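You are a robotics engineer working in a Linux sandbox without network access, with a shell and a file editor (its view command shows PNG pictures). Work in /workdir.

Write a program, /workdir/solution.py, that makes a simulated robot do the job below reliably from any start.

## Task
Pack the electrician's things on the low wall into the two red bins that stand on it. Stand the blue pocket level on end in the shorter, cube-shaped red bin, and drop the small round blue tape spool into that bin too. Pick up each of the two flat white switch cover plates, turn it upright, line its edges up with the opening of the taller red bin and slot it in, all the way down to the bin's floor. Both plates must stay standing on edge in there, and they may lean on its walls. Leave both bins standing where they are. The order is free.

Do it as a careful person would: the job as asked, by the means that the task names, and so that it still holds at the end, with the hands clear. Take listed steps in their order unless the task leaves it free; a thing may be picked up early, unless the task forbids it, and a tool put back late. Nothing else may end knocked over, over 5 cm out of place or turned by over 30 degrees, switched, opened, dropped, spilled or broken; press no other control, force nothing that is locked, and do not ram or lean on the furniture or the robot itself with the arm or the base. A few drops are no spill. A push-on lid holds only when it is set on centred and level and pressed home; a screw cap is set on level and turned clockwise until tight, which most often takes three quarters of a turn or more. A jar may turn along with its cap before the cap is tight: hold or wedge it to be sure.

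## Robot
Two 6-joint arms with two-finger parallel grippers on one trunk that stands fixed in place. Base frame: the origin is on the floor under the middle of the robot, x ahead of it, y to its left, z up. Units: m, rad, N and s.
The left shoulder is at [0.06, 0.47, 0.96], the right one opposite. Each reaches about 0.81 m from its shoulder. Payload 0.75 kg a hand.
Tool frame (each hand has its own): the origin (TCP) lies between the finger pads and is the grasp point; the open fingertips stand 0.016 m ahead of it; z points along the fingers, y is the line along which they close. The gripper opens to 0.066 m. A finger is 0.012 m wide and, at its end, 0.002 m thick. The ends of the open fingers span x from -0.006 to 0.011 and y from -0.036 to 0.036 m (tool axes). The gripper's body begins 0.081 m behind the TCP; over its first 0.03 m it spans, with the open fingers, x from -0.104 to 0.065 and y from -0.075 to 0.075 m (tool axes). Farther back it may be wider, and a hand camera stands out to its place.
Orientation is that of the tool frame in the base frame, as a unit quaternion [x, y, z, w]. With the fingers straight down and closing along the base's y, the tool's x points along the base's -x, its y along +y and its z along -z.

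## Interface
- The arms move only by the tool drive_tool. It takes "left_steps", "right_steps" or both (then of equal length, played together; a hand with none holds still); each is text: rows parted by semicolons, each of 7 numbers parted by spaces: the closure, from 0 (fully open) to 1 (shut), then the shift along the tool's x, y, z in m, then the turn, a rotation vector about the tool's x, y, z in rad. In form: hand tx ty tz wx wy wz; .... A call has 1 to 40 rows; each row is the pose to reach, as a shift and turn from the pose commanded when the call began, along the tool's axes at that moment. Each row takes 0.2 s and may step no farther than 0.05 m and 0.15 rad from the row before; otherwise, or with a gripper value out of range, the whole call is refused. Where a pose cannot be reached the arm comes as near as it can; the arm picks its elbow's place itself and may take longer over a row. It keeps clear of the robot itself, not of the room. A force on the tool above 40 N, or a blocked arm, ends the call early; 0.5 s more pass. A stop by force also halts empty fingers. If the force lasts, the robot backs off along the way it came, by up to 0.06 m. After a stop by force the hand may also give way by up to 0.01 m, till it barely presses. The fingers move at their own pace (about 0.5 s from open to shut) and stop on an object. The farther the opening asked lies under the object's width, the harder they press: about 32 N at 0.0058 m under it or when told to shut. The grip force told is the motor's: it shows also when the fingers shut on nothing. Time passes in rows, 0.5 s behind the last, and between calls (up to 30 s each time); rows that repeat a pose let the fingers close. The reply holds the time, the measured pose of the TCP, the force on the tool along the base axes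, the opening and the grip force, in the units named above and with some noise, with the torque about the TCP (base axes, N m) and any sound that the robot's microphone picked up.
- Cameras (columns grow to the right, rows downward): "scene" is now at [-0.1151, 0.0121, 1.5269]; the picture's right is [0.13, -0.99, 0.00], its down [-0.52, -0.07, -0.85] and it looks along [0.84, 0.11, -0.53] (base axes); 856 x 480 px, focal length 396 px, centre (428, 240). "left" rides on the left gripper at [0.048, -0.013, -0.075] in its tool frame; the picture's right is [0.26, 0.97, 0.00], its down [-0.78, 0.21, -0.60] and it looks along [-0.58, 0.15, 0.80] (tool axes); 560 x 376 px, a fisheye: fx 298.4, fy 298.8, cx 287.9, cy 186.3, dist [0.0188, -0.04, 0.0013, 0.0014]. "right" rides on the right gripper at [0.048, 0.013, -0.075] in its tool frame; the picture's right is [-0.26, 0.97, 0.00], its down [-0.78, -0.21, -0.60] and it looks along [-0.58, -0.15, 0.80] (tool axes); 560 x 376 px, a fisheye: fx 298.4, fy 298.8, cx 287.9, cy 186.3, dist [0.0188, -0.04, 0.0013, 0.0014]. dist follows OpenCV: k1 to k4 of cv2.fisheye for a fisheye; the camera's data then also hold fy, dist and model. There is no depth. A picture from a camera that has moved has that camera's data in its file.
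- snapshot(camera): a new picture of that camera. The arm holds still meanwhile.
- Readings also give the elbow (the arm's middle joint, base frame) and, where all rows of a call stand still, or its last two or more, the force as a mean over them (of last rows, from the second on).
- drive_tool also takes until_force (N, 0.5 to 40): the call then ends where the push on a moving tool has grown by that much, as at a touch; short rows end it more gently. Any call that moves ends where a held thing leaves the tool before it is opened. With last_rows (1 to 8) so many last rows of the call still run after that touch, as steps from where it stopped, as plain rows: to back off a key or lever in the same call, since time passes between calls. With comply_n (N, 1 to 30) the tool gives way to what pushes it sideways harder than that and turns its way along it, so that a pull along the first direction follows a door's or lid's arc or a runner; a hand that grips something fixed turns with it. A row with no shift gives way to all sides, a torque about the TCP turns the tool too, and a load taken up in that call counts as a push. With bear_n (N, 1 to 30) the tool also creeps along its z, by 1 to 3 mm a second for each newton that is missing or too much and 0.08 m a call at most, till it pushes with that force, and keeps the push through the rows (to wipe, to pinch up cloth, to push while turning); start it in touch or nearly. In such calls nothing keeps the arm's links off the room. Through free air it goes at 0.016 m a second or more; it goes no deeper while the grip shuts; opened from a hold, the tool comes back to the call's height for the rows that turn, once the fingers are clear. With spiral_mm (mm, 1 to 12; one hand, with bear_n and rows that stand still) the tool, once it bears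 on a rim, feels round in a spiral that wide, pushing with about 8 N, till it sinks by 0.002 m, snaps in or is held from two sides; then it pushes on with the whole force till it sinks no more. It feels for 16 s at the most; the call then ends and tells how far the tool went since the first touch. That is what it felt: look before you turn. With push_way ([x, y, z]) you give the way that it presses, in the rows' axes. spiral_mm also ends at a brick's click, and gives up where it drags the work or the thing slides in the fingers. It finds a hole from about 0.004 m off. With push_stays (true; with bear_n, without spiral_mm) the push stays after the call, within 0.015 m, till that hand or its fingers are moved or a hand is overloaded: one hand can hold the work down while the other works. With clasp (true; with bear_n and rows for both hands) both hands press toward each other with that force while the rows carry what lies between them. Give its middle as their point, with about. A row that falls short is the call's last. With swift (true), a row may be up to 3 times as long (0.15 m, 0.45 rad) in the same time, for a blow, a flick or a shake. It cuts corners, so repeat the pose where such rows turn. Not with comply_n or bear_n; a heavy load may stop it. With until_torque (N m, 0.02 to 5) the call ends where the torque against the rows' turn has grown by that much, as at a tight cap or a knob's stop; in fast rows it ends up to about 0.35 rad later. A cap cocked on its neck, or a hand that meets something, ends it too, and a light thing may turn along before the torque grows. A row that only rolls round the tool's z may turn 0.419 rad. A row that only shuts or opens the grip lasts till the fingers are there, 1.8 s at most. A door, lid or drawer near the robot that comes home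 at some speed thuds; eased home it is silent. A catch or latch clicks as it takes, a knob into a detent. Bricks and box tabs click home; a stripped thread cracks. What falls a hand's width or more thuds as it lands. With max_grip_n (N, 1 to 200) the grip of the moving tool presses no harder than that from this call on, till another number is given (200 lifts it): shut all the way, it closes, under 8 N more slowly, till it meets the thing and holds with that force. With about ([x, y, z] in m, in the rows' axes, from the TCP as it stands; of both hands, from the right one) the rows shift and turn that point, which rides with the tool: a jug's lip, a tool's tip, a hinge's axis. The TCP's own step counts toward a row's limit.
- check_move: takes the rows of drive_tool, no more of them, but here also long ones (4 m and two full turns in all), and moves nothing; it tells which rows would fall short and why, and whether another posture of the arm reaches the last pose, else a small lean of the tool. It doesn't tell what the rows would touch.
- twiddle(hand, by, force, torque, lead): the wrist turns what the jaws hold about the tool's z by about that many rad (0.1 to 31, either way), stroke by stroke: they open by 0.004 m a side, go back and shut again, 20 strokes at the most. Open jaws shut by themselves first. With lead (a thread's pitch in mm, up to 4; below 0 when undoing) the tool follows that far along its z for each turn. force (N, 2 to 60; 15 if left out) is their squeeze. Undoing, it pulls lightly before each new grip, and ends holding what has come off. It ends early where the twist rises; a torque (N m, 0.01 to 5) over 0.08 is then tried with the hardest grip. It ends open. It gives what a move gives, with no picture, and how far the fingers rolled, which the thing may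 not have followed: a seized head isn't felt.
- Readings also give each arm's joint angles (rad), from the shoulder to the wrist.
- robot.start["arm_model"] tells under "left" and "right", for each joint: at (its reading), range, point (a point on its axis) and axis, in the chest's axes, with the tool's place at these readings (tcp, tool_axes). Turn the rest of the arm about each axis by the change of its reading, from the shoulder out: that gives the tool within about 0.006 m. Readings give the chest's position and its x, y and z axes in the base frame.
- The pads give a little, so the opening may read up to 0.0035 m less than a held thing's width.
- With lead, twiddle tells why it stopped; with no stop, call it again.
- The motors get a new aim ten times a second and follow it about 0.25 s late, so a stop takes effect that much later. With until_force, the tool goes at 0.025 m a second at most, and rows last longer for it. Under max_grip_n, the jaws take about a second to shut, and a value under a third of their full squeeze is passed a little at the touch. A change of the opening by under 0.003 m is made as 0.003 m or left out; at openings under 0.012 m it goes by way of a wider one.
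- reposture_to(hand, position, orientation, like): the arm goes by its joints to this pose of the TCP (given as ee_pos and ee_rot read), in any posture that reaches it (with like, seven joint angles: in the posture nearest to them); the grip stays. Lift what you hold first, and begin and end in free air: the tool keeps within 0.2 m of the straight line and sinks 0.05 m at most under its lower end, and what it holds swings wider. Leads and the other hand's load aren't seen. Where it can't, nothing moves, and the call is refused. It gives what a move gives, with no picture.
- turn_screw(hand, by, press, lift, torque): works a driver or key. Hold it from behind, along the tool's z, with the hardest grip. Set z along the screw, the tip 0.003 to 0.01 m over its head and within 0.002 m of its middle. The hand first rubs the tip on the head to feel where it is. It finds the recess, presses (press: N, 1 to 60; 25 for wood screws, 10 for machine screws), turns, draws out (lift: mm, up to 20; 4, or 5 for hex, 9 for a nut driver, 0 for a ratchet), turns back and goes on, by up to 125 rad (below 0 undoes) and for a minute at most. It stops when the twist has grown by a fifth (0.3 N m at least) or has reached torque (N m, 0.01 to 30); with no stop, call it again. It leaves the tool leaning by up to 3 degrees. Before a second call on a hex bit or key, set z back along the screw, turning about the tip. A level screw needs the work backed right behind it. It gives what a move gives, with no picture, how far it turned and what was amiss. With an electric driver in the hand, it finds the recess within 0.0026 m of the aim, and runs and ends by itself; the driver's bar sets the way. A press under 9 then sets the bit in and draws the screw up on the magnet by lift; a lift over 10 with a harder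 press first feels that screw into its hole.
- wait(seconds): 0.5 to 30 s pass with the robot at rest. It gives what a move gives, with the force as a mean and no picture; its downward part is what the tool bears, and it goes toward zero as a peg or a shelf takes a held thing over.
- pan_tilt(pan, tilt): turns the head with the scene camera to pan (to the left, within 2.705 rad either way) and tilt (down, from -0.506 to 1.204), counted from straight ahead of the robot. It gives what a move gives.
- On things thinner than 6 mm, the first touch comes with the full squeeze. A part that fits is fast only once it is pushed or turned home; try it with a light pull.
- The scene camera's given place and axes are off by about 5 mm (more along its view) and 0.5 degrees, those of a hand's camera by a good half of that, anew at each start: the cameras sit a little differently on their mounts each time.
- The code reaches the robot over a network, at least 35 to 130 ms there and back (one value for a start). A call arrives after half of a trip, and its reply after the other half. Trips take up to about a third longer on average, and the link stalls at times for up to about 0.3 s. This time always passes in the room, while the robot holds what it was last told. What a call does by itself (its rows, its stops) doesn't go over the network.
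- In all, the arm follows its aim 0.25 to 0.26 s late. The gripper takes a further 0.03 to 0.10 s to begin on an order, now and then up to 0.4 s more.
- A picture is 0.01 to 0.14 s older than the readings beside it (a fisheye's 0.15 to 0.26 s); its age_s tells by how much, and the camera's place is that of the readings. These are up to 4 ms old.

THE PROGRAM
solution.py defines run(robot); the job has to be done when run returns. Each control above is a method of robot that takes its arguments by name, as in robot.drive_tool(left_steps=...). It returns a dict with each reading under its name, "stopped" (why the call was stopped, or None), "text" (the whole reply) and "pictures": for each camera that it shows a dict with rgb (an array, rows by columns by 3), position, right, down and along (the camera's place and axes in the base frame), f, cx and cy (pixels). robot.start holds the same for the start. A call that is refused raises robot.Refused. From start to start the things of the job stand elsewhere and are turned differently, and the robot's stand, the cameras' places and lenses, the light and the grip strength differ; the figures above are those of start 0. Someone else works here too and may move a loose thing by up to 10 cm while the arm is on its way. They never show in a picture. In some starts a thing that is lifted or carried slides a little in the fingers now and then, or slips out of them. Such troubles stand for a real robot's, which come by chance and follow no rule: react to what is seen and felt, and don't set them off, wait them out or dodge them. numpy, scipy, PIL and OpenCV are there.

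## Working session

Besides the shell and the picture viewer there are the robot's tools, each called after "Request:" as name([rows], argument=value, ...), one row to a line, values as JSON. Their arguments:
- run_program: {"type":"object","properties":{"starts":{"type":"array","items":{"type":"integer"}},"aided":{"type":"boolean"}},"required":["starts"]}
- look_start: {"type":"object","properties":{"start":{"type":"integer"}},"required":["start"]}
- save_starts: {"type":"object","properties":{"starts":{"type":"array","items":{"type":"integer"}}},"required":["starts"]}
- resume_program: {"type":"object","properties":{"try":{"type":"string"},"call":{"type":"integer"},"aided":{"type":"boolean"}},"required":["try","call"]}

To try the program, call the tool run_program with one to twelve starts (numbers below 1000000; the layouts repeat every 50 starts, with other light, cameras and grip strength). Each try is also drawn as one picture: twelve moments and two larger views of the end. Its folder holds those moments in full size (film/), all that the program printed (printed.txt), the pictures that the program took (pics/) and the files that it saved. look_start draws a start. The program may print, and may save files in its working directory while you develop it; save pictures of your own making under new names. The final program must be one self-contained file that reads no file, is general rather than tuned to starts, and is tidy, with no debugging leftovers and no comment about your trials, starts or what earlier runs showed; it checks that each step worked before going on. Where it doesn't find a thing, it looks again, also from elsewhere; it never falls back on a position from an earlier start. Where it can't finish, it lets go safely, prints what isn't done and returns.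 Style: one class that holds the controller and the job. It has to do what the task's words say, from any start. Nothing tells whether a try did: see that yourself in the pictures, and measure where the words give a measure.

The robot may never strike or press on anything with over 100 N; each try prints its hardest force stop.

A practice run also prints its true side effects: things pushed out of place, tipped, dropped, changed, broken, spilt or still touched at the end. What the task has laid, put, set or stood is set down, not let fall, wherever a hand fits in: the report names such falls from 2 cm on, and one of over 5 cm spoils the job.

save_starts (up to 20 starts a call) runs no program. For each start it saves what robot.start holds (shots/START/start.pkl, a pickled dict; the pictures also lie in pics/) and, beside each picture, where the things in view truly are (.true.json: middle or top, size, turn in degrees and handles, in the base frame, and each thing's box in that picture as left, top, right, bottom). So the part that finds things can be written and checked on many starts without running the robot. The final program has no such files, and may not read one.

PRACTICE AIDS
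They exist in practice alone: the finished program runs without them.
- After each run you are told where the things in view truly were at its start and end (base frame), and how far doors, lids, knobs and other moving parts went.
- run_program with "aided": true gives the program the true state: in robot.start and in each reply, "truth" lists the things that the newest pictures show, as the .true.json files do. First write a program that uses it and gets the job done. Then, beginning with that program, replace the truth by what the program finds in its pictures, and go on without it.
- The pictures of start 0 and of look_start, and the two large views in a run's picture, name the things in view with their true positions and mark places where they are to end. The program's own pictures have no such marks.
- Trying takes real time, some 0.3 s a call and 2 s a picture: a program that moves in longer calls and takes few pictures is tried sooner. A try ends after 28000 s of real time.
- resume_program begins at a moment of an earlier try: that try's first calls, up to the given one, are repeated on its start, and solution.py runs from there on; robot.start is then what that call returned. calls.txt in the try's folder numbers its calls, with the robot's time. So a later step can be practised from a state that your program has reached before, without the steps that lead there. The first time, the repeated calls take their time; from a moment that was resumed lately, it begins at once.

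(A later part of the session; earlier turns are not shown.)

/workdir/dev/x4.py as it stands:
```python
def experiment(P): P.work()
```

```bash
cd /workdir/dev; ls; wc -l p*.py harness.py x4.py devtools.py; cat build.sh show.sh; cat p1_base.py
```

```text
build.sh
devtools.py
e1.py
e2.py
e3.py
harness.py
lean2.py
lean3.py
lean_sim.py
lib.py
off.py
p1_base.py
p2_ctrl.py
p3_job.py
p4_exec.py
p4_old.py
p5_run.py
sheet.py
show.sh
t1.py
t10.py
t11.py
t12.py
t13.py
t14.py
t15.py
t16.py
t17.py
t18.py
t19.py
t2.py
t20.py
t21.py
t22.py
t23.py
t3.py
t4.py
t5.py
t6.py
t7.py
t8.py
t9.py
track.py
vis.py
x1.py
x2.py
x3.py
x4.py
   401 p1_base.py
   602 p2_ctrl.py
   296 p3_job.py
   483 p4_exec.py
   339 p4_old.py
     4 p5_run.py
    60 harness.py
     1 x4.py
    25 devtools.py
  2211 total
#!/bin/bash
cd /workdir/dev
if [ "$1" = final ]; then cat p1_base.py p2_ctrl.py p3_job.py p4_exec.py p5_run.py > ../solution.py
else cat p1_base.py p2_ctrl.py p3_job.py p4_exec.py devtools.py harness.py $1 > ../solution.py; fi
python3 -m py_compile ../solution.py && wc -l ../solution.py
#!/bin/bash
# events of a run
for d in "$@"; do echo "=== $d"; grep -E "Setback|STOP|RECONS|SOUND|Trace|Error|File|SPOOL|SLOTTED|TRUTH|release|calls|None|AUDIT|not done|LEVEL" /workdir/runs/$d/printed.txt | cut -c1-${W:-200}; done
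"""Packs the level, the tape spool and both cover plates into the two red bins.

One Kalman filter holds the places of the things together with the errors of the cameras'
mounts and of the arms' joints. It is fed by fitting the things' outlines to the pictures.
Every grasp and path is chosen by a search over a model of the hands and the things.
"""
import itertools
import math
from contextlib import suppress
from functools import lru_cache, partial
from types import SimpleNamespace as Record

import cv2
import numpy as np
from scipy.ndimage import gaussian_filter1d
from scipy.spatial import ConvexHull
from scipy.spatial.transform import Rotation

HANDS = ("left", "right")
DEG = math.pi / 180
X, Y, Z = np.eye(3)
WALL_TOP, WALL_WIDTH = 0.872, 0.116
BIN_FLOOR, BIN_WALL = 0.004, 0.003
FULL_GAP = 0.066
FINGERTIP = np.array([0.003, 0.0, 0.016])
CAMERA = np.array([0.048, 0.0, -0.075])
WOOD = np.array([100.0, 82.0, 63.0])


# ---------------------------------------------------------------- rigid motions

def frame(position=(0, 0, 0), turn=(0, 0, 0)):
    """A pose from a position and a rotation vector."""
    pose = np.eye(4)
    pose[:3, :3] = cv2.Rodrigues(np.array(turn, float))[0]
    pose[:3, 3] = position
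    return pose


def spin(axis, angle):
    return frame(turn=axis * angle)


def turn_of(pose):
    return Rotation.from_matrix(pose[:3, :3]).as_rotvec()


def inverse(pose):
    result = np.eye(4)
    result[:3, :3] = pose[:3, :3].T
    result[:3, 3] = -pose[:3, 3] @ pose[:3, :3]
    return result


def carried(pose, points):
    return points @ pose[:3, :3].T + pose[:3, 3]


def between(a, b, share):
    step = inverse(a) @ b
    return a @ frame(step[:3, 3] * share, turn_of(step) * share)


def apart(a, b):
    """Distance and angle between two poses."""
    cosine = (np.sum(a[:3, :3] * b[:3, :3]) - 1) / 2
    return np.linalg.norm(a[:3, 3] - b[:3, 3]), math.acos(max(-1.0, min(1.0, cosine)))


def subdivided(poses, step, turn):
    """The poses with others put between them, at most step and turn apart."""
    path = [poses[0]]
    for a, b in zip(poses, poses[1:]):
        distance, angle = apart(a, b)
        count = max(1, math.ceil(max(distance / step, angle / turn)))
        path += [between(a, b, k / count) for k in range(1, count)] + [b]
    return path


def pointing(heading, tilt, roll=0.0):
    """Fingers tilted from straight down toward a heading; with no roll the camera is below."""
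    return spin(Z, heading) @ spin(Y, math.pi - tilt) @ spin(Z, roll)


def hanging(heading):
    """A thing's long axis straight down, with its width toward a heading."""
    return spin(Z, heading - math.pi / 2) @ spin(Y, math.pi / 2)


def heading_of(vector):
    return math.atan2(vector[1], vector[0])


def wrapped(angle, period=2 * math.pi):
    return (angle + period / 2) % period - period / 2


def unit(vectors):
    return vectors / (np.linalg.norm(vectors, axis=-1, keepdims=True) + 1e-12)


# ---------------------------------------------------------------- solids

def box(low, high):
    return np.array(list(itertools.product(*zip(low, high))), float)


def ring(length, width, radius, z, steps=4):
    """Points round a rectangle with rounded corners."""
    points = []
    for k, (sx, sy) in enumerate(((1, 1), (-1, 1), (-1, -1), (1, -1))):
        for angle in np.linspace(k, k + 1, steps) * math.pi / 2:
            points.append([sx * (length / 2 - radius) + radius * math.cos(angle),
                           sy * (width / 2 - radius) + radius * math.sin(angle), z])
    return np.array(points)


def solid(corners, spacing=0.007):
    """A convex solid, as its faces' planes and points along its edges."""
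    hull = ConvexHull(corners)
    planes = np.unique(hull.equations.round(6), axis=0)
    touches = np.abs(corners @ planes[:, :3].T + planes[:, 3]) < 1e-5
    points = [corners[hull.vertices]]
    for i, j in itertools.combinations(hull.vertices, 2):
        if np.sum(touches[i] & touches[j]) >= 2:
            count = int(np.linalg.norm(corners[i] - corners[j]) / spacing) + 2
            points.append(np.linspace(corners[i], corners[j], count)[1:-1])
    return Record(points=np.vstack(points), planes=planes, counts=[len(planes)])


def joined(solids):
    return Record(points=np.vstack([s.points for s in solids]),
                  planes=np.vstack([s.planes for s in solids]),
                  counts=[n for s in solids for n in s.counts])


def placed(body, pose):
    normals = body.planes[:, :3] @ pose[:3, :3].T
    planes = np.column_stack([normals, body.planes[:, 3] - normals @ pose[:3, 3]])
    return Record(points=carried(pose, body.points), planes=planes, counts=body.counts)


def firsts(body):
    return np.cumsum([0] + body.counts[:-1])


def clearance(a, b, limit=0.06):
    """About the distance between two bodies, up to limit; below zero where they overlap."""
    least = limit
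    for one, other in ((a, b), (b, a)):
        low, high = other.points.min(0) - limit, other.points.max(0) + limit
        near = one.points[np.all((one.points > low) & (one.points < high), axis=1)]
        if len(near):
            heights = other.planes[:, :3] @ near.T + other.planes[:, 3:]
            least = min(least, min(part.max(0).min() for part in np.split(heights, firsts(other)[1:])))
    return least


def room(body, poses, obstacles, needed=-1.0, limit=0.02):
    """The least clearance of a body over some poses; it stops looking once under needed."""
    least = limit
    for pose in poses:
        least = min(least, clearance(placed(body, pose), obstacles, limit))
        if least <= needed:
            break
    return least


def first_hit(body, origin, rays, swell=0.0):
    """How far each ray runs till it meets the body, grown by swell."""
    height = (body.planes[:, :3] @ origin + body.planes[:, 3] - swell)[:, None]
    slope = body.planes[:, :3] @ rays.T + 1e-12
    run = -height / slope
    enters = np.maximum.reduceat(np.where(slope < 0, run, -np.inf), firsts(body))
    leaves = np.minimum.reduceat(np.where(slope > 0, run, np.inf), firsts(body))
    return np.where((enters < leaves) & (enters > 0), enters, np.inf).min(0)


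def bin_model(length, width, height):
    low, high = -height / 2, height / 2
    skins = [np.vstack([ring(length - 0.017, width - 0.017, 0.006, low),
                        ring(length - 0.010, width - 0.010, 0.009, low + 0.0035),
                        ring(length, width, 0.009, high - 0.004)]),
             np.vstack([ring(length + 0.006, width + 0.006, 0.012, z) for z in (high - 0.004, high - 0.001)])]
    half = np.array([length, width]) / 2
    parts = [box([*(0.006 - half), low], [*(half - 0.006), low + BIN_FLOOR])]
    for axis, side in itertools.product((0, 1), (-1, 1)):
        corners = []
        for z, outer, inner in ((low, -0.005, -0.005 - BIN_WALL), (high, 0.003, -BIN_WALL)):
            for out, along in itertools.product((outer, inner), (-1, 1)):
                corner = [0, 0, z]
                corner[axis] = side * (half[axis] + out)
                corner[1 - axis] = along * (half[1 - axis] + outer - 0.003)
                corners.append(corner)
        parts.append(np.array(corners))
    return Record(size=np.array([length, width, height]), colour="red", skins=skins,
                  hulls=[solid(skin) for skin in skins], body=joined([solid(part) for part in parts]))


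def block_model(length, width, height, radius, colour, grips, squeezes=(200,), steps=2):
    """A thing to pack; grips are the least and the most that the opening reads on it, squeezes the grip's forces in turn."""
    skin = np.vstack([ring(length, width, radius, z, steps) for z in (-height / 2, height / 2)])
    return Record(size=np.array([length, width, height]), colour=colour, grips=grips, squeezes=squeezes,
                  skins=[skin], body=solid(skin))


MODELS = {"tall bin": bin_model(0.098, 0.088, 0.135),
          "cube bin": bin_model(0.100, 0.100, 0.095),
          "level": block_model(0.1695, 0.0315, 0.0215, 0.001, "blue", (0.026, 0.036)),
          "spool": block_model(0.052, 0.052, 0.013, 0.0259, "blue", (0.036, 0.056), (5, 20), 6),
          "plate": block_model(0.114, 0.070, 0.0055, 0.0005, "pale", (0.002, 0.008))}

# Slices of a finger: z, x from and to, y from and to (counted from half the opening).
FINGER = ((0.016, -0.003, 0.009, 0.000, 0.002), (-0.030, -0.020, 0.020, 0.003, 0.023),
          (-0.050, -0.027, 0.026, 0.004, 0.026), (-0.075, -0.027, 0.026, 0.005, 0.026))
# The corners between which the hand's camera sees a finger's outline.
FINGER_OUTLINE = np.array([[0.0129, 0.0126, -0.008], [0.0079, 0.0025, 0.016], [0.0079, 0.0001, 0.016],
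                           [-0.0017, 0.0, 0.016], [-0.0102, 0.0023, -0.008]])


@lru_cache(maxsize=None)
def fingers_model(millimetres):
    return joined([solid(np.array([[x, side * (millimetres / 2000 + y), z]
                                   for z, x0, x1, y0, y1 in FINGER for x in (x0, x1) for y in (y0, y1)]))
                   for side in (-1, 1)])


@lru_cache(maxsize=None)
def palm_model(hand):
    """The gripper behind its fingers: rail, motor, wrist, the block on its back, the camera."""
    y = -0.013 if hand == "left" else 0.013
    block = np.array([[x, side, z] for side in (-0.026, 0.026)
                      for x, z in ((-0.100, -0.093), (-0.114, -0.122), (-0.075, -0.139), (-0.060, -0.110))])
    return joined([solid(part) for part in (
        box((-0.020, -0.076, -0.100), (0.017, 0.076, -0.074)),
        box((-0.041, -0.020, -0.140), (0.030, 0.020, -0.086)),
        box((-0.045, -0.045, -0.225), (0.045, 0.045, -0.135)), block,
        box((0.015, y - 0.013, -0.095), (0.065, y + 0.013, -0.072)))])


@lru_cache(maxsize=None)
def hand_model(hand, millimetres):
    return joined([fingers_model(millimetres), palm_model(hand)])


WALL = solid(box((0, -1, -WALL_TOP), (WALL_WIDTH, 1, 0)), 0.012)
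LINK = solid(box((-0.04, -0.04, -0.03), (0.04, 0.04, 0.32)), 0.03)


# ---------------------------------------------------------------- pictures

def project(lens, camera, points):
    """Pixels of points in the base frame."""
    local = carried(inverse(camera), points)
    if lens.dist is None:
        return local[:, :2] / np.maximum(local[:, 2:], 1e-3) * lens.focal + lens.centre
    radius = np.hypot(local[:, 0], local[:, 1]) + 1e-12
    angle = np.arctan2(radius, local[:, 2])
    bent = angle * np.polyval([*lens.dist[::-1], 1], np.minimum(angle, 1.4) ** 2)
    return local[:, :2] * (bent / radius)[:, None] * lens.focal + lens.centre


def rays_of(lens, camera, pixels):
    """Directions of pixels in the base frame."""
    flat = (pixels - lens.centre) / lens.focal
    if lens.dist is None:
        return unit(np.column_stack([flat, np.ones(len(flat))])) @ camera[:3, :3].T
    angle = bent = np.hypot(flat[:, 0], flat[:, 1]) + 1e-12
    for _ in range(8):
        angle = bent / np.polyval([*lens.dist[::-1], 1], angle ** 2)
    return np.column_stack([flat * (np.sin(angle) / bent)[:, None], np.cos(angle)]) @ camera[:3, :3].T


def sampled(image, pixels):
    return cv2.remap(image, pixels.astype(np.float32), None, cv2.INTER_LINEAR)


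def ramp(value, low, high):
    return np.clip((value - low) / (high - low), 0, 1)


def likeness(colour, rgb):
    """How much pixels look like a colour, from 0 to 1."""
    total = rgb.sum(-1) + 20
    if colour == "red":
        return ramp((rgb[..., 0] - rgb[..., 1]) / total, 0.18, 0.32)
    if colour == "blue":
        return ramp((rgb[..., 2] - rgb[..., 0]) / total, 0.07, 0.18)
    return ramp(np.abs(rgb[..., 0] - rgb[..., 2]) / total, 0.115, 0.07) * ramp(total, 170, 320)


def tinge(colour, rgb):
    """How much of red or blue is left in pixels, also under a sheen."""
    return rgb @ np.array([1, -2, 1] if colour == "red" else [-1, 0, 1], np.float32) / (rgb.sum(-1) + 20)


def silhouette(eye, corners, focal):
    """Points along the outline of a convex solid, and the outline's direction at each."""
    sights = corners - eye
    along = unit(sights.mean(0))
    across = unit(np.cross(along, [0.3, 0.9, 0.1]))
    flat = sights @ np.array([across, np.cross(along, across)]).T / np.maximum(sights @ along, 1e-3)[:, None]
    rim = corners[cv2.convexHull(flat.astype(np.float32), returnPoints=False)[:, 0]]
    edges = np.roll(rim, -1, 0) - rim
    middles = rim + edges / 2 - eye
    lengths = focal * np.linalg.norm(np.cross(edges, middles), axis=1) / np.sum(middles ** 2, 1) + 1e-6
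    ends = np.cumsum(lengths)
    count = int(np.clip(ends[-1] / 3, 24, 160))
    runs = (np.arange(count) + 0.5) * ends[-1] / count
    k = np.searchsorted(ends, runs)
    return rim[k] + edges[k] * (1 - (ends[k] - runs) / lengths[k])[:, None], unit(edges[k])


def find_edges(view, pixels, normals, colour, reach):
    """Where, along each outward normal, a patch of that colour ends, how plainly, and if there is light to tell."""
    offsets = np.arange(-reach - 4, reach + 4.01, 0.5)
    line = pixels[:, None] + normals[:, None] * offsets[:, None]
    tangents = (normals[:, ::-1] * [1, -1])[:, None]
    rgb = gaussian_filter1d(sum(sampled(view.image, line + k * tangents) for k in (-1, 0, 1)) / 3, 1.2, axis=1)
    free = sampled(view.free, line) > 0.99
    inside, outside, offsets = rgb[:, 4:-12], rgb[:, 12:-4], offsets[8:-8]
    step = np.linalg.norm(inside - outside, axis=-1) + 1e-6
    brighter = (outside - inside).sum(-1) / ((outside + inside).sum(-1) + 20)
    if colour == "wall":
        score = ramp(brighter, 0.05, 0.3) * ramp(outside.sum(-1), 280, 420)
    elif colour == "dark":
        score = ramp(brighter, 0.03, 0.45)
    elif colour == "pale":
        score = likeness(colour, inside) * ramp(step / (np.linalg.norm(inside, axis=-1) + 10), 0.04, 0.3)
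        score *= np.where(brighter > 0, 0.6, 1)
    else:
        within, without = tinge(colour, inside), tinge(colour, outside)
        faint = ramp(within - without, 0.02, 0.08) * ramp(within, 0.0, 0.04) * ramp(without, 0.14, 0.07)
        score = np.maximum(likeness(colour, inside) - likeness(colour, outside), 0.5 * faint * ramp(step, 6, 16))
    score = score * free[:, 2:-14] * free[:, 14:-2]
    fall, way = -np.gradient(rgb, axis=1), (inside - outside) / step[..., None]
    sharpness = np.clip((fall[:, 8:-8] * way).sum(-1) / step, 0, 0.3)
    best = np.argmax(score * (1 + 2 * sharpness) * np.exp(-0.5 * (offsets / reach) ** 2), axis=1)
    rows, around = np.arange(len(best)), np.arange(-4, 5)
    peak = (fall[rows[:, None], best[:, None] + 8 + around] * way[rows, best][:, None]).sum(-1)
    peak = np.maximum(peak - 0.4 * peak.max(1, keepdims=True), 0) + 1e-9
    lit = inside[:, len(offsets) // 2].sum(-1) > (150 if colour == "pale" else 60)
    lit |= outside[:, len(offsets) // 2].sum(-1) > 150
    return offsets[best] + peak @ around / 2 / peak.sum(1), score[rows, best], lit


def verdict(agreement, telling, leverage):
    """How well an outline's telling points agree with a picture: all of them, and those that fix the worse axis."""
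    match = agreement[telling].mean() if telling.any() else 0.0
    weights = ramp(np.abs(leverage[telling]), 0.15, 0.5)
    return Record(match=match, shown=int(telling.sum()),
                  worst=((agreement[telling] @ weights + 4 * match) / (weights.sum(0) + 4)).min())


def blot_match(likely, outline, reach):
    """Slides an outline over a map; gives the scores of the shifts, and the shifts."""
    corner = np.floor(outline.min(0)).astype(int) - 5
    size = np.ceil(outline.max(0)).astype(int) + 6 - corner
    inside = np.zeros(size[::-1], np.uint8)
    cv2.fillConvexPoly(inside, cv2.convexHull(np.round((outline - corner) * 16).astype(np.int32)), 1, shift=4)
    border = cv2.dilate(inside, np.ones((5, 5), np.uint8)) - inside
    kernel = (inside / inside.sum() - 0.7 * border / border.sum()).astype(np.float32)
    columns, rows = (np.arange(c - reach, c + s + reach) for c, s in zip(corner, size))
    patch = sampled(likely, np.dstack(np.meshgrid(columns, rows)))
    shifts = np.dstack(np.meshgrid(*[np.arange(-reach, reach + 1)] * 2)).reshape(-1, 2)
    return cv2.matchTemplate(patch, kernel, cv2.TM_CCORR).ravel(), shifts


def best_of(candidates, rate, enough, least):
    """The candidate whose clearance, counted up to enough, most outweighs its cost.

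    Candidates are pairs of a cost (in metres of clearance) and a choice. rate gets a choice and
    the clearance that it needs to win; it gives a record with a clearance, or None.
    """
    best = None
    for cost, choice in sorted(candidates, key=lambda pair: pair[0]):
        needed = max(least, best.score + cost) if best else least
        if needed >= enough:
            break
        rated = rate(choice, needed)
        if rated and rated.clearance > needed:
            rated.score = min(rated.clearance, enough) - cost - getattr(rated, "cost", 0)
            if not best or rated.score > best.score:
                best = rated
    return best


def choices(*options):
    """Every combination of options, each a mapping from a value to its cost, as candidates."""
    return [(sum(option[value] for option, value in zip(options, choice)), choice)
            for choice in itertools.product(*options)]


def costs(values, rate, best=0):
    return {value: rate * abs(value - best) for value in values}


class Setback(Exception):
    """A step didn't work; the scene has to be looked at afresh."""
```

```bash
cd /workdir/dev; cat p2_ctrl.py
```

```text
class Packer:
    """The controller and the job."""

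    MOUNT = {"scene": slice(0, 6), "left": slice(6, 12), "right": slice(12, 18)}
    JOINTS = {"left": slice(18, 24), "right": slice(24, 30)}
    NAMES = ("wall", "tall bin", "cube bin", "level", "spool", "first plate", "second plate")

    def __init__(self, robot):
        self.robot = robot
        self.reading = robot.start
        self.arms = {hand: self.read_arm(hand) for hand in HANDS}
        self.angles = {hand: self.read_joints(hand) for hand in HANDS}
        self.things = {name: Record(name=name, model=MODELS.get("plate" if "plate" in name else name),
                                    slot=slice(30 + 6 * k, 36 + 6 * k), pose=None, holder=None,
                                    packed=False, done=False, least=0.45, searches=0,
                                    missed_at=None, lay_at=None, stand=None, inside=None)
                       for k, name in enumerate(self.NAMES)}
        self.wall, self.tall, self.cube, self.level, self.spool, *self.plates = self.things.values()
        spread = [0.005] * 3 + [0.6 * DEG] * 3 + ([0.002, 0.002, 0.004] + [0.35 * DEG] * 3) * 2
        spread += [angle * DEG for angle in (1, 1, 1.3, 3, 2.5, 3)] * 2 + [0] * 6 * len(self.things)
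        self.state = np.zeros(len(spread))
        self.covariance = np.diag(np.square(spread))
        self.gains = {}
        self.span, self.clutter = (0.0, 0.0), []
        self.upset = False

    # ------------------------------------------------------------ the arms' geometry

    def read_arm(self, hand):
        model = self.robot.start["arm_model"][hand]
        shoulder, elbow, wrist = (np.array(model["point"][k]) for k in (1, 3, 5))
        upper, fore = elbow - shoulder, wrist - elbow
        limits, q = np.delete(np.array(model["range"]), 2, 0), np.delete(self.reading[f"{hand}_joint angles"], 2)
        return Record(shoulder=shoulder + np.round(self.reading["chest position"], 3),
                      upper=np.linalg.norm(upper), fore=np.linalg.norm(fore),
                      palm=np.linalg.norm(model["tcp"] - wrist),
                      crook=model["at"][3] - math.acos(unit(upper) @ unit(fore)),
                      sense=model["axis"][0][2], low=limits[:, 0] + 0.06, high=limits[:, 1] - 0.06,
                      aim=None, goal=q, ways=np.zeros(6), trim=np.zeros(6),
                      gap=FULL_GAP, calibrated_at=q, way_out=[], calibrated=False)

    def read_joints(self, hand):
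        """The joint readings, refined by the finer reading of the tool's position."""
        q = np.delete(self.reading[f"{hand}_joint angles"], 2)
        here = self.links(hand, q)[2][:3, 3]
        slope = np.array([self.links(hand, q + 1e-5 * way)[2][:3, 3] - here for way in np.eye(6)]).T * 1e5
        return q + np.linalg.pinv(slope, rcond=0.1) @ (self.reading[f"{hand}_ee_pos"] - here)

    def joints(self, hand):
        return self.angles[hand]

    def links(self, hand, q):
        """Poses of the upper arm, the forearm and the tool."""
        arm = self.arms[hand]
        upper = frame(arm.shoulder, Z * arm.sense * q[0]) @ spin(Y, q[1] + arm.crook)
        fore = upper @ frame(Z * arm.upper, Y * (q[2] - arm.crook))
        wrist = fore @ frame(Z * arm.fore, Z * arm.sense * q[3]) @ spin(Y, q[4])
        return upper, fore, wrist @ frame(Z * arm.palm, Z * arm.sense * q[5])

    def tool_at(self, hand, q, state=None):
        """Where the tool truly is when the joints read q."""
        return self.links(hand, q + (self.state if state is None else state)[self.JOINTS[hand]])[2]

    def tool(self, hand):
        return self.tool_at(hand, self.joints(hand))

    def postures(self, hand, pose):
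        """The joint readings that put the tool at a pose."""
        arm = self.arms[hand]
        wrist = pose[:3, 3] - pose[:3, 2] * arm.palm - arm.shoulder
        cosine = (wrist @ wrist - arm.upper ** 2 - arm.fore ** 2) / (2 * arm.upper * arm.fore)
        if not -0.99 < cosine < math.cos(0.2):
            return []
        bend, heading = math.acos(cosine), heading_of(wrist)
        lean = (math.atan2(math.hypot(wrist[0], wrist[1]), wrist[2])
                - math.atan2(arm.fore * math.sin(bend), arm.upper + arm.fore * cosine))
        rest = (spin(Z, heading) @ spin(Y, lean + bend))[:3, :3].T @ pose[:3, :3]
        found = []
        for flip in (1, -1):
            q = np.array([arm.sense * heading, lean - arm.crook, bend + arm.crook,
                          arm.sense * math.atan2(flip * rest[1, 2], flip * rest[0, 2]),
                          flip * math.acos(max(-1.0, min(1.0, rest[2, 2]))),
                          arm.sense * math.atan2(flip * rest[2, 1], -flip * rest[2, 0])])
            q -= self.state[self.JOINTS[hand]]
            if np.all(q > arm.low) and np.all(q < arm.high):
                found.append(q)
        return found

    def posture(self, hand, pose, near):
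        return min(self.postures(hand, pose), key=lambda q: np.abs(q - near).sum(), default=None)

    def trace(self, hand, poses, start):
        """Joint readings along a path from a posture, or None if the arm can't follow it."""
        path = [start]
        for pose in poses:
            q = self.posture(hand, pose, path[-1])
            if q is None or np.abs(q - path[-1]).max() > 0.7:
                return None
            path.append(q)
        return path[1:]

    def entry(self, hand, poses):
        """The easiest posture from which the arm can follow a path, with its cost, or None."""
        path = subdivided(poses, 0.025, 0.2)
        traces = [self.trace(hand, path, q) for q in self.postures(hand, poses[0])]
        return min((Record(q=trace[0], cost=max(self.strain(hand, q) for q in trace)) for trace in traces if trace),
                   key=lambda entry: entry.cost, default=None)

    def strain(self, hand, q):
        """A cost for postures that are twisted, stretched or near the wrist's dead point."""
        arm = self.arms[hand]
        return (0.0004 * abs(q[3]) + 0.0001 * abs(q[5]) + 0.01 * max(0, 0.3 - abs(q[4]))
                + 0.01 * max(0, 0.5 - q[2] + arm.crook)
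                + 0.01 * max(0, 0.25 - min(np.min(q - arm.low), np.min(arm.high - q))))

    # ------------------------------------------------------------ what stands in the way

    def place(self, thing):
        return self.tool(thing.holder) @ thing.pose if thing.holder else thing.pose

    def held(self, hand):
        return next((thing for thing in self.things.values() if thing.holder == hand), None)

    def obstacles(self, *but, wall=True):
        bodies = [placed(thing.model.body, thing.pose) for thing in self.things.values()
                  if thing.pose is not None and not thing.holder and thing is not self.wall
                  and not any(thing is other for other in but)]
        if wall:
            bodies.append(placed(WALL, self.wall.pose))
        return joined(bodies + self.clutter)

    def fence_off(self):
        """Keeps the hands away from whatever stands on the wall beyond the job's things."""
        for thing in self.things.values():
            if thing.model and thing.pose is not None and not thing.holder:
                along = placed(thing.model.body, thing.pose).points[:, 1]
                self.span = min(self.span[0], along.min()), max(self.span[1], along.max())
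        near = self.wall.pose[0, 3]
        self.clutter = [solid(box((near - 0.01, end + side * start, WALL_TOP),
                                  (near + WALL_WIDTH + 0.01, end + side * 0.5, WALL_TOP + height)), 0.015)
                        for side, end in zip((-1, 1), self.span) for start, height in ((0.006, 0.075), (0.13, 0.35))]

    # ------------------------------------------------------------ moving

    def lag(self, hand, q, ways):
        """How far the joints come to rest beyond their aim, by weight and by friction."""
        upper, fore, tool = self.links(hand, q)
        out = unit(np.cross(upper[:3, 1], Z))
        wrist = tool[:3, 3] - tool[:3, 2] * self.arms[hand].palm
        elbow_out, wrist_out, tool_out = ((point - upper[:3, 3]) @ out for point in (fore[:3, 3], wrist, tool[:3, 3]))
        at_shoulder = 0.010 * elbow_out + 0.022 * wrist_out + 0.018 * tool_out + 0.005
        at_elbow = 0.008 * (wrist_out + tool_out - 2 * elbow_out)
        sag = np.array([0, at_shoulder, at_elbow, 0, 0.02 * (tool_out - wrist_out), 0])
        return sag - ways * np.array([0.002, 0.68 * at_shoulder, 0.005, 0.003, 0.004, 0.005])

    def aim_for(self, hand, q):
        """The joint aims that bring the arm from its last goal to q."""
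        arm = self.arms[hand]
        arm.ways = np.where(np.abs(q - arm.goal) > 0.001, np.sign(q - arm.goal), arm.ways)
        arm.goal = q
        return q + arm.trim - self.lag(hand, q, arm.ways)

    def order(self, control, **arguments):
        reply = getattr(self.robot, control)(**arguments)
        if "left_ee_pos" in reply:
            self.reading = reply
            self.angles = {hand: self.read_joints(hand) for hand in HANDS}
        return reply

    def drive(self, hand, aims, **options):
        """Sends tool poses as rows, with the opening last asked for."""
        arm = self.arms[hand]
        aims = subdivided([arm.aim] + aims, 0.045, 0.14)[1:]
        for k in range(0, len(aims), 40):
            steps = [inverse(arm.aim) @ aim for aim in aims[k:k + 40]]
            rows = [[1 - arm.gap / FULL_GAP, *step[:3, 3], *turn_of(step)] for step in steps]
            text = "; ".join(" ".join(f"{value:.5f}" for value in row) for row in rows)
            reply = self.order("drive_tool", **{f"{hand}_steps": text}, **options)
            arm.aim = arm.aim @ steps[-1]
            if reply["stopped"]:
                self.lose_aim(hand)
                raise Setback(f"the {hand} arm was stopped: {reply['stopped']}")

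    def lose_aim(self, hand):
        """After a stop the arm aims at about where it is."""
        arm = self.arms[hand]
        arm.goal, arm.ways, arm.trim = self.joints(hand), np.zeros(6), np.zeros(6)
        arm.aim = self.links(hand, arm.goal - self.lag(hand, arm.goal, arm.ways))[2]

    def follow(self, hand, poses, speed=0.08):
        """Moves the tool along straight lines through the poses."""
        arm = self.arms[hand]
        path = subdivided([self.tool_at(hand, arm.goal)] + poses, speed * 0.2, speed * 1.2)[1:]
        postures = self.trace(hand, path, arm.goal)
        if postures is None:
            raise Setback(f"a path is out of the {hand} arm's reach")
        aims = [self.links(hand, self.aim_for(hand, q))[2] for q in postures]
        self.drive(hand, aims + aims[-1:])

    def settle(self, hand, tolerance=0.002):
        """Corrects the aim till the readings are at the goal."""
        arm = self.arms[hand]
        for _ in range(3):
            q = self.joints(hand)
            distance, angle = apart(self.tool_at(hand, q), self.tool_at(hand, arm.goal))
            if distance < tolerance and angle < 8 * tolerance:
                return
            short = np.where(np.abs(arm.goal - q) > 0.002, arm.goal - q, 0)
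            onward = short * arm.ways >= 0
            arm.trim = np.clip(arm.trim + np.where(onward, 0.8, 0.4) * short, -0.02, 0.02)
            arm.ways = np.where(onward | (np.abs(short) < 0.004), arm.ways, -arm.ways)
            self.drive(hand, [self.links(hand, self.aim_for(hand, arm.goal))[2]] * 2)

    def set_gap(self, hand, gap, **options):
        arm = self.arms[hand]
        arm.gap = gap
        self.drive(hand, [arm.aim] * 3, **options)

    def swing(self, hand, q, stride=0.9):
        """Moves by the joints, in stretches short enough to stay on the planned path."""
        arm = self.arms[hand]
        start = arm.goal
        count = max(1, math.ceil(np.max(np.abs(q - start) * [1, 1, 1, 0.7, 1, 0.4]) / stride))
        arm.trim = np.zeros(6)
        for k in range(1, count + 1):
            reached, stop = arm.goal, start + (q - start) * k / count
            aim = self.aim_for(hand, stop)
            pose = self.links(hand, aim)[2]
            try:
                reply = self.order("reposture_to", hand=hand, position=pose[:3, 3].tolist(),
                                   orientation=Rotation.from_matrix(pose[:3, :3]).as_quat().tolist(),
                                   like=np.insert(aim, 2, 0).tolist())
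            except self.robot.Refused as refusal:
                arm.goal = reached
                if stride < 0.15:
                    raise Setback(f"the {hand} arm refused a move: {refusal}") from None
                self.swing(hand, stop, stride / 2.5)
                continue
            arm.aim = pose
            if reply["stopped"]:
                self.lose_aim(hand)
                raise Setback(f"the {hand} arm was stopped: {reply['stopped']}")

    def hops(self, hand, start, goal, point):
        """Ways from start to goal that keep a point of the tool, as seen from above, on the line between."""
        arm = self.arms[hand]

        def spot(q):
            return carried(self.tool_at(hand, q), point)

        def bent(q, target):
            for _ in range(5):
                slope = np.array([spot(q + 1e-4 * way) - spot(q) for way in np.eye(6)[:3]]).T * 1e4
                q = q + np.r_[np.clip(np.linalg.pinv(slope, rcond=0.05) @ (target - spot(q)), -0.3, 0.3), 0, 0, 0]
                q = np.clip(q, np.maximum(arm.low, [-9, -9, arm.crook + 0.3, -9, -9, -9]), arm.high)
            return q

        a, b, found = spot(start), spot(goal), []
        shares = np.linspace(0, 1, max(5, math.ceil(np.abs(goal - start).max() / 0.6) + 2))[1:-1]
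        for up, (sets_off, arrives) in itertools.product((0, 0.03, 0.06, 0.1), ((0, 1), (0.3, 1), (0.2, 0.75))):
            targets = [a + (b - a) * [s, ramp(s, sets_off, arrives), s ** 0.5] + Z * up * math.sin(math.pi * s) ** 0.5
                       for s in shares]
            found.append((0.05 * up, [bent(start + (goal - start) * s, target) for s, target in zip(shares, targets)]))
        return found

    def route(self, hand, start, goal):
        """Postures from start to goal between which the hand and its load stay clear."""
        obstacles, load = self.obstacles(), self.held(hand)
        model = hand_model(hand, round(max(self.arms[hand].gap, self.reading[f"{hand}_finger_gap"]) * 1000))
        if load:
            model = joined([model, placed(load.model.body, load.pose)])

        def room_at(q):
            return clearance(placed(model, self.tool_at(hand, q)), obstacles, 0.04)

        def detours(q):
            shifts = ((0, 0.05), (0, 0.1), (0, 0.16), (0.06, 0.03), (0.06, 0.1), (0.13, 0.06), (0.2, 0.15))
            moved = [(back, up, self.posture(hand, frame((-back, 0, up)) @ self.tool_at(hand, q), q))
                     for back, up in shifts]
            return [(0.02 * up + 0.04 * back, via) for back, up, via in moved if via is not None]

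        @lru_cache(maxsize=None)
        def stretch(a, b):
            a, b = np.array(a), np.array(b)
< truncated lines 285-361 >
...         parts += [placed(palm_model(hand), tool), placed(LINK, fore), placed(LINK, upper)]
            covered |= np.isfinite(first_hit(joined(parts), pose[:3, 3], rays, 0.003 if hand == camera else 0.005))
        if lens.dist is not None:
            covered |= rays @ pose[:3, 2] < math.cos(1.0)
        view.free = cv2.resize(1 - covered.reshape(grid.shape[:2]).astype(np.float32), (width, height))
        if self.wall.pose is not None:
            self.balance(view, pose)
        return view

    def balance(self, view, camera):
        along = camera[1, 3] * (view.camera != "scene") + np.linspace(-0.35, 0.35, 100)
        spots = carried(self.wall.pose, np.array([[x, y, 0] for x in (0.035, 0.06, 0.085) for y in along]))
        pixels = project(view.lens, camera, spots)[None]
        rgb = sampled(view.image, pixels)[sampled(view.free, pixels) > 0.99] + 1
        wood = rgb[(rgb[:, 0] > 1.25 * rgb[:, 2]) & (rgb[:, 0] < 1.45 * rgb[:, 1]) & (rgb[:, 1] > 25)]
        if len(wood) > 40 and camera[2, 3] > WALL_TOP + 0.08:
            self.gains[view.camera] = WOOD / np.median(wood, axis=0)
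        view.image *= np.asarray(self.gains.get(view.camera, 1), np.float32)

    def outline(self, view, camera, thing, pose, others):
        """The points of a thing's outline that the picture should show, with pixels and normals."""
        eye = camera[:3, 3]
        if thing is self.wall:
            edge = inverse(pose) @ [*eye, 1]
            along = edge[1] + np.tan(np.linspace(-1.2, 1.2, 80)) * math.hypot(edge[0], edge[2])
            points = carried(pose, np.outer(along[(np.abs(along) < 0.7) & (edge[0] < -0.012) & (edge[2] > 0)], Y))
            ways, inward = np.tile(Y, (len(points), 1)), X + Z
        else:
            parts = [silhouette(eye, carried(pose, skin), view.lens.focal[0]) for skin in thing.model.skins]
            if len(parts) == 2:
                for k, (points, ways) in enumerate(list(parts)):
                    alone = np.isinf(first_hit(placed(thing.model.hulls[1 - k], pose), eye, unit(points - eye), 0.0004))
                    parts[k] = points[alone], ways[alone]
            points, ways = (np.vstack(part) for part in zip(*parts))
            inward = pose[:3, 3] - points
        pixels = project(view.lens, camera, points)
        normals = unit(project(view.lens, camera, points + ways * 1e-4) - pixels)[:, ::-1] * [1, -1]
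        normals *= -np.sign(np.sum(normals * (project(view.lens, camera, points + inward * 1e-3) - pixels), 1))[:, None]
        shown = (points - eye) @ camera[:3, 2] > 0.02
        if shown.any():
            shown &= sampled(view.free, pixels[:, None] + normals[:, None] * [[-3], [3]]).min(1) > 0.99
            for body in others:
                hit = first_hit(body, eye, unit(points - eye), 0.001)
                shown &= hit > np.linalg.norm(points - eye, axis=1) - 0.004
        return points[shown], pixels[shown], normals[shown]

    def fit(self, view, only=None):
        """Fits the outlines to a picture; gives the new state and how well each thing matches."""
        known = [thing for thing in self.things.values() if thing.pose is not None]
        values, vectors = np.linalg.eigh(self.covariance)
        root = (vectors * np.sqrt(np.maximum(values, 0)))[:, values > 1e-12]
        before = np.array(self.poses_in(view, self.state))
        steps = [np.array(self.poses_in(view, self.state + 1e-3 * way)) @ np.linalg.inv(before) for way in root.T]
        twists = np.array([np.column_stack([s[:, :3, 3], s[:, [2, 0, 1], [1, 2, 0]]]) for s in steps]).T * 1e3
        amounts, dropped = np.zeros(root.shape[1]), set()
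        for stage, widest in enumerate((45, 30, 20, 12, 7, 4, 3, 3)):
            camera, *poses = self.poses_in(view, self.state + root @ amounts)
            bodies = [thing.model and placed(thing.model.body, pose) for thing, pose in zip(known, poses)]
            if camera[2, 3] < WALL_TOP + 0.01:
                bodies[0] = placed(WALL, poses[0])
            slopes, misses, weights, noises, reaches, report = [], [], [], [], [], {}
            for k, (thing, pose) in enumerate(zip(known, poses)):
                if not any(thing is other for other in only) if only else thing.packed and thing is not self.level:
                    continue
                others = [body for j, body in enumerate(bodies) if j != k and body
                          and (j * k == 0 or apart(pose, poses[j])[0] < 0.4)]
                points, pixels, normals = self.outline(view, camera, thing, pose, others)
                report[thing.name] = Record(match=0.0, worst=0.0, shown=0, pixels=pixels, found=pixels[:0])
                if len(points) < 4:
                    continue
                pull = np.column_stack([np.sum((project(view.lens, camera, points + 1e-5 * axis) - pixels) * normals, 1)
                                        for axis in (X, Y, Z)]) * 1e5
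                slope = np.hstack([pull, np.cross(points, pull)]) @ (twists[:, k + 1] - twists[:, 0])
                reach = round(np.clip(2.5 * np.linalg.norm(slope, axis=1).max() + 2, 3, widest))
                miss, plain, lit = find_edges(view, pixels, normals, thing.model.colour if thing.model else "wall", reach)
                noise = np.hypot(0.45, 0.0005 * np.linalg.norm(pull, axis=1))
                good = plain > 0.3
                report[thing.name] = verdict(good * np.exp(-0.5 * (miss / (1.5 * noise)) ** 2), lit | good, unit(pull) @ pose[:3, :2])
                report[thing.name].pixels, report[thing.name].found = pixels, (pixels + normals * miss[:, None])[good]
                if stage == 6 and report[thing.name].match < 0.3:
                    dropped.add(thing.name)
                if thing.name not in dropped:
                    slopes.append(slope[good])
                    misses.append(miss[good] + slope[good] @ amounts)
                    weights.append(plain[good] * min(0.35, 16 / len(points)))
                    noises.append(noise[good])
                    reaches.append(np.full(good.sum(), reach))
            information = np.eye(len(amounts))
            if not slopes:
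                amounts = 0 * amounts
                break
            slope, miss, weight, noise, reach = map(np.concatenate, (slopes, misses, weights, noises, reaches))
            for narrowing in (2, 4, 6, 8):
                scale = np.maximum(reach / narrowing, noise)
                trust = weight / scale ** 2 / (1 + ((miss - slope @ amounts) / (2 * scale)) ** 2) ** 2
                information = np.eye(len(amounts)) + slope.T @ (slope * trust[:, None])
                amounts = np.linalg.solve(information, slope.T @ (trust * miss))
        return Record(state=self.state + root @ amounts, covariance=root @ np.linalg.solve(information, root.T),
                      report=report, surprise=amounts @ amounts)

    def absorb(self, view):
        """Takes what a picture tells into the filter."""
        for hand, arm in self.arms.items():
            moved = min(1.0, np.abs(view.joints[hand] - arm.calibrated_at).max())
            self.blur(self.JOINTS[hand], np.array([0.05, 0.08, 0.1, 0.2, 0.2, 0.2]) * DEG * math.sqrt(moved))
            arm.calibrated_at = view.joints[hand]
        result = self.fit(view)
        self.state, self.covariance = result.state, result.covariance
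        for thing in (thing for thing in self.things.values() if thing.pose is not None):
            thing.pose = self.corrected(thing, self.state)
            self.state[thing.slot] = 0
            if thing.packed and thing is not self.level and self.tall.pose is not None:
                thing.pose = self.tall.pose @ thing.inside
            elif thing is not self.wall and not thing.holder:
                self.doubt(thing, 0.0003, 0.2 * DEG)
        return view

    def sight_fingers(self, hand):
        """Finds how a hand's camera sits on its mount, from where it shows the open fingers."""
        view, slot = self.take(hand), self.MOUNT[hand]
        view.free[:] = 1
        points, ways = [], []
        for side, k in itertools.product((-1, 1), (0, 2, 3)):
            a, b = (FINGER_OUTLINE[k:k + 2] + Y * self.reading[f"{hand}_finger_gap"] / 2) * [1, side, 1]
            points += list(np.linspace(a, b, 12)[1:-1])
            ways += [side * unit(a - b)] * 10
        points, ways = np.array(points), np.array(ways)

        def pixels_at(error, shift=0.0):
            return project(view.lens, view.mount @ frame(error[:3], error[3:]), points + shift * ways)

        error, prior = np.zeros(6), np.linalg.inv(self.covariance[slot, slot])
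        for reach in (25, 20, 12, 8, 5, 3):
            pixels = pixels_at(error)
            normals = unit(pixels_at(error, 1e-4) - pixels)[:, ::-1] * [1, -1]
            miss, plain, _ = find_edges(view, pixels, normals, "dark", reach)
            slope = np.array([np.sum((pixels_at(error + 1e-6 * way) - pixels) * normals, 1) for way in np.eye(6)]).T * 1e6
            miss += slope @ error
            for scale in (reach, reach / 3, reach / 5):
                trust = 0.2 * (plain > 0.2) / scale ** 2 / (1 + ((miss - slope @ error) / scale) ** 2) ** 2
                information = prior + slope.T @ (slope * trust[:, None])
                error = np.linalg.solve(information, slope.T @ (trust * miss))
        if np.mean((plain > 0.2) & (np.abs(miss - slope @ error) < 1)) > 0.7:
            self.state[slot], self.covariance[slot, slot] = error, np.linalg.inv(information)

    def look(self, camera):
        return self.absorb(self.take(camera))

    def trial(self, view, thing, pose, spread):
        """Starts a thing afresh at a pose; tells how well the picture bears that out, and the pose fitted."""
        self.put(thing, pose, spread, thing.holder)
        result = self.fit(view, [thing])
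        seen = result.report[thing.name]
        seen.score = seen.match * seen.shown / (seen.shown + 10) - 0.002 * result.surprise
        seen.pose = self.corrected(thing, result.state)
        return seen

    def choose(self, view, thing, poses, spread):
        """Starts a thing afresh at whichever of some poses the picture bears out best."""
        best = max((self.trial(view, thing, pose, spread) for pose in poses), key=lambda trial: trial.score)
        self.put(thing, best.pose, spread, thing.holder)
        return best

    # ------------------------------------------------------------ finding things

    def find_wall(self, view):
        """The wall's near edge, where its white face meets its darker top."""
        camera = self.poses_in(view, self.state)[0]
        xs, ys = np.arange(0.35, 0.8, 0.002), np.linspace(-0.4, 0.4, 81)
        spots = np.array([[x, y, WALL_TOP] for x in xs for y in ys])
        bright = np.median(sampled(view.image, project(view.lens, camera, spots).reshape(len(xs), -1, 2)).sum(-1), 1)
        edge = xs[np.argmin(gaussian_filter1d(bright, 1.5, order=1))]
        self.put(self.wall, frame((edge, 0, WALL_TOP)), [0.008, 0, 0, 0, 0, 0])
        self.balance(view, camera)

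    def sightings(self, view, model):
        """Poses on the wall at which a model covers a blot of its colour, best first."""
        camera = self.poses_in(view, self.state)[0]
        likely = likeness(model.colour, view.image)
        if model.colour == "pale":
            likely *= ramp(view.image.sum(-1), 330, 420)
        middle, height = self.wall.pose[0, 3] + WALL_WIDTH / 2, WALL_TOP + model.size[2] / 2
        yaws = [0] if model is MODELS["spool"] else np.arange(0, 90 if model is MODELS["cube bin"] else 180, 10) * DEG
        found = []
        for y, yaw in itertools.product(np.arange(-0.75, 0.76, 0.05), yaws):
            pose = frame((middle, y, height), Z * yaw)
            sight = carried(inverse(camera), pose[:3, 3])
            if unit(sight)[2] < 0.65:
                continue
            outline = project(view.lens, camera, carried(pose, np.vstack(model.skins)))
            scores, shifts = blot_match(likely, outline, 22 if view.camera == "scene" else 50)
            if scores.max() < 0.4:
                continue
            rays = rays_of(view.lens, camera, project(view.lens, camera, pose[None, :3, 3]) + shifts)
            spots = camera[:3, 3] + rays * (height - camera[2, 3]) / rays[:, 2:]
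            scores[(np.abs(spots[:, 0] - middle) > WALL_WIDTH / 2) | (np.abs(spots[:, 1] - y) > 0.028)] = 0
            k = np.argmax(scores)
            score = scores[k]
            if model.colour == "pale":
                slot = carried(frame(spots[k], Z * yaw), np.outer([-0.007, 0, 0.007], X))
                score += 0.15 * (1 - sampled(likely, project(view.lens, camera, slot)[None]).mean()) - 0.1
            if score > 0.4:
                found.append((score, frame(spots[k], Z * yaw)))
        return sorted(found, key=lambda pair: -pair[0])

    def offers(self, view, thing, spread):
        """A thing's likeliest places in a picture, each with a score."""
        tried, found = [], []
        for score, pose in self.sightings(view, thing.model):
            if len(tried) < 5 and all(apart(pose, other)[0] > 0.025 for other in tried):
                tried.append(pose)
                for turn in (0, 90 * DEG) if thing is self.tall else (0,):
                    trial = self.trial(view, thing, pose @ spin(Z, turn), spread)
                    if trial.score > 0.35:
                        found.append((trial.score + score, trial.pose))
        thing.pose = None
        return found

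    def taken(self, thing, pose):
        """Whether a place belongs to another thing that looks like this one."""
        body = placed(thing.model.body, pose)
        return any(apart(pose, other.pose)[0] < {"red": 0.08, "pale": 0.06, "blue": 0.03}[thing.model.colour]
                   or thing.model.colour == "blue" and clearance(body, placed(other.model.body, other.pose)) < -0.004
                   for other in self.things.values()
                   if other.model and other.model.colour == thing.model.colour and other.pose is not None
                   and not other.holder)

    def find(self, view, wanted):
        """Finds things anew in a picture from the head; gives those that aren't there."""
        spread = [0.007, 0.005, 0, 0, 0, 5 * DEG]
        for thing in wanted:
            thing.pose = thing.holder = None
        for colour in ("red", "blue", "pale"):
            group = [thing for thing in wanted if thing.model.colour == colour]
            kinds = {id(thing.model): thing for thing in group}
            offers = {kind: self.offers(view, thing, spread) for kind, thing in kinds.items()}
            ranked = [(*offer, thing) for thing in group for offer in offers[id(thing.model)]]
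            for _, pose, thing in sorted(ranked, key=lambda offer: -offer[0]):
                if thing.pose is None and not self.taken(thing, pose):
                    self.put(thing, pose, spread)
        self.absorb(view)
        return [thing for thing in wanted if thing.pose is None]
```

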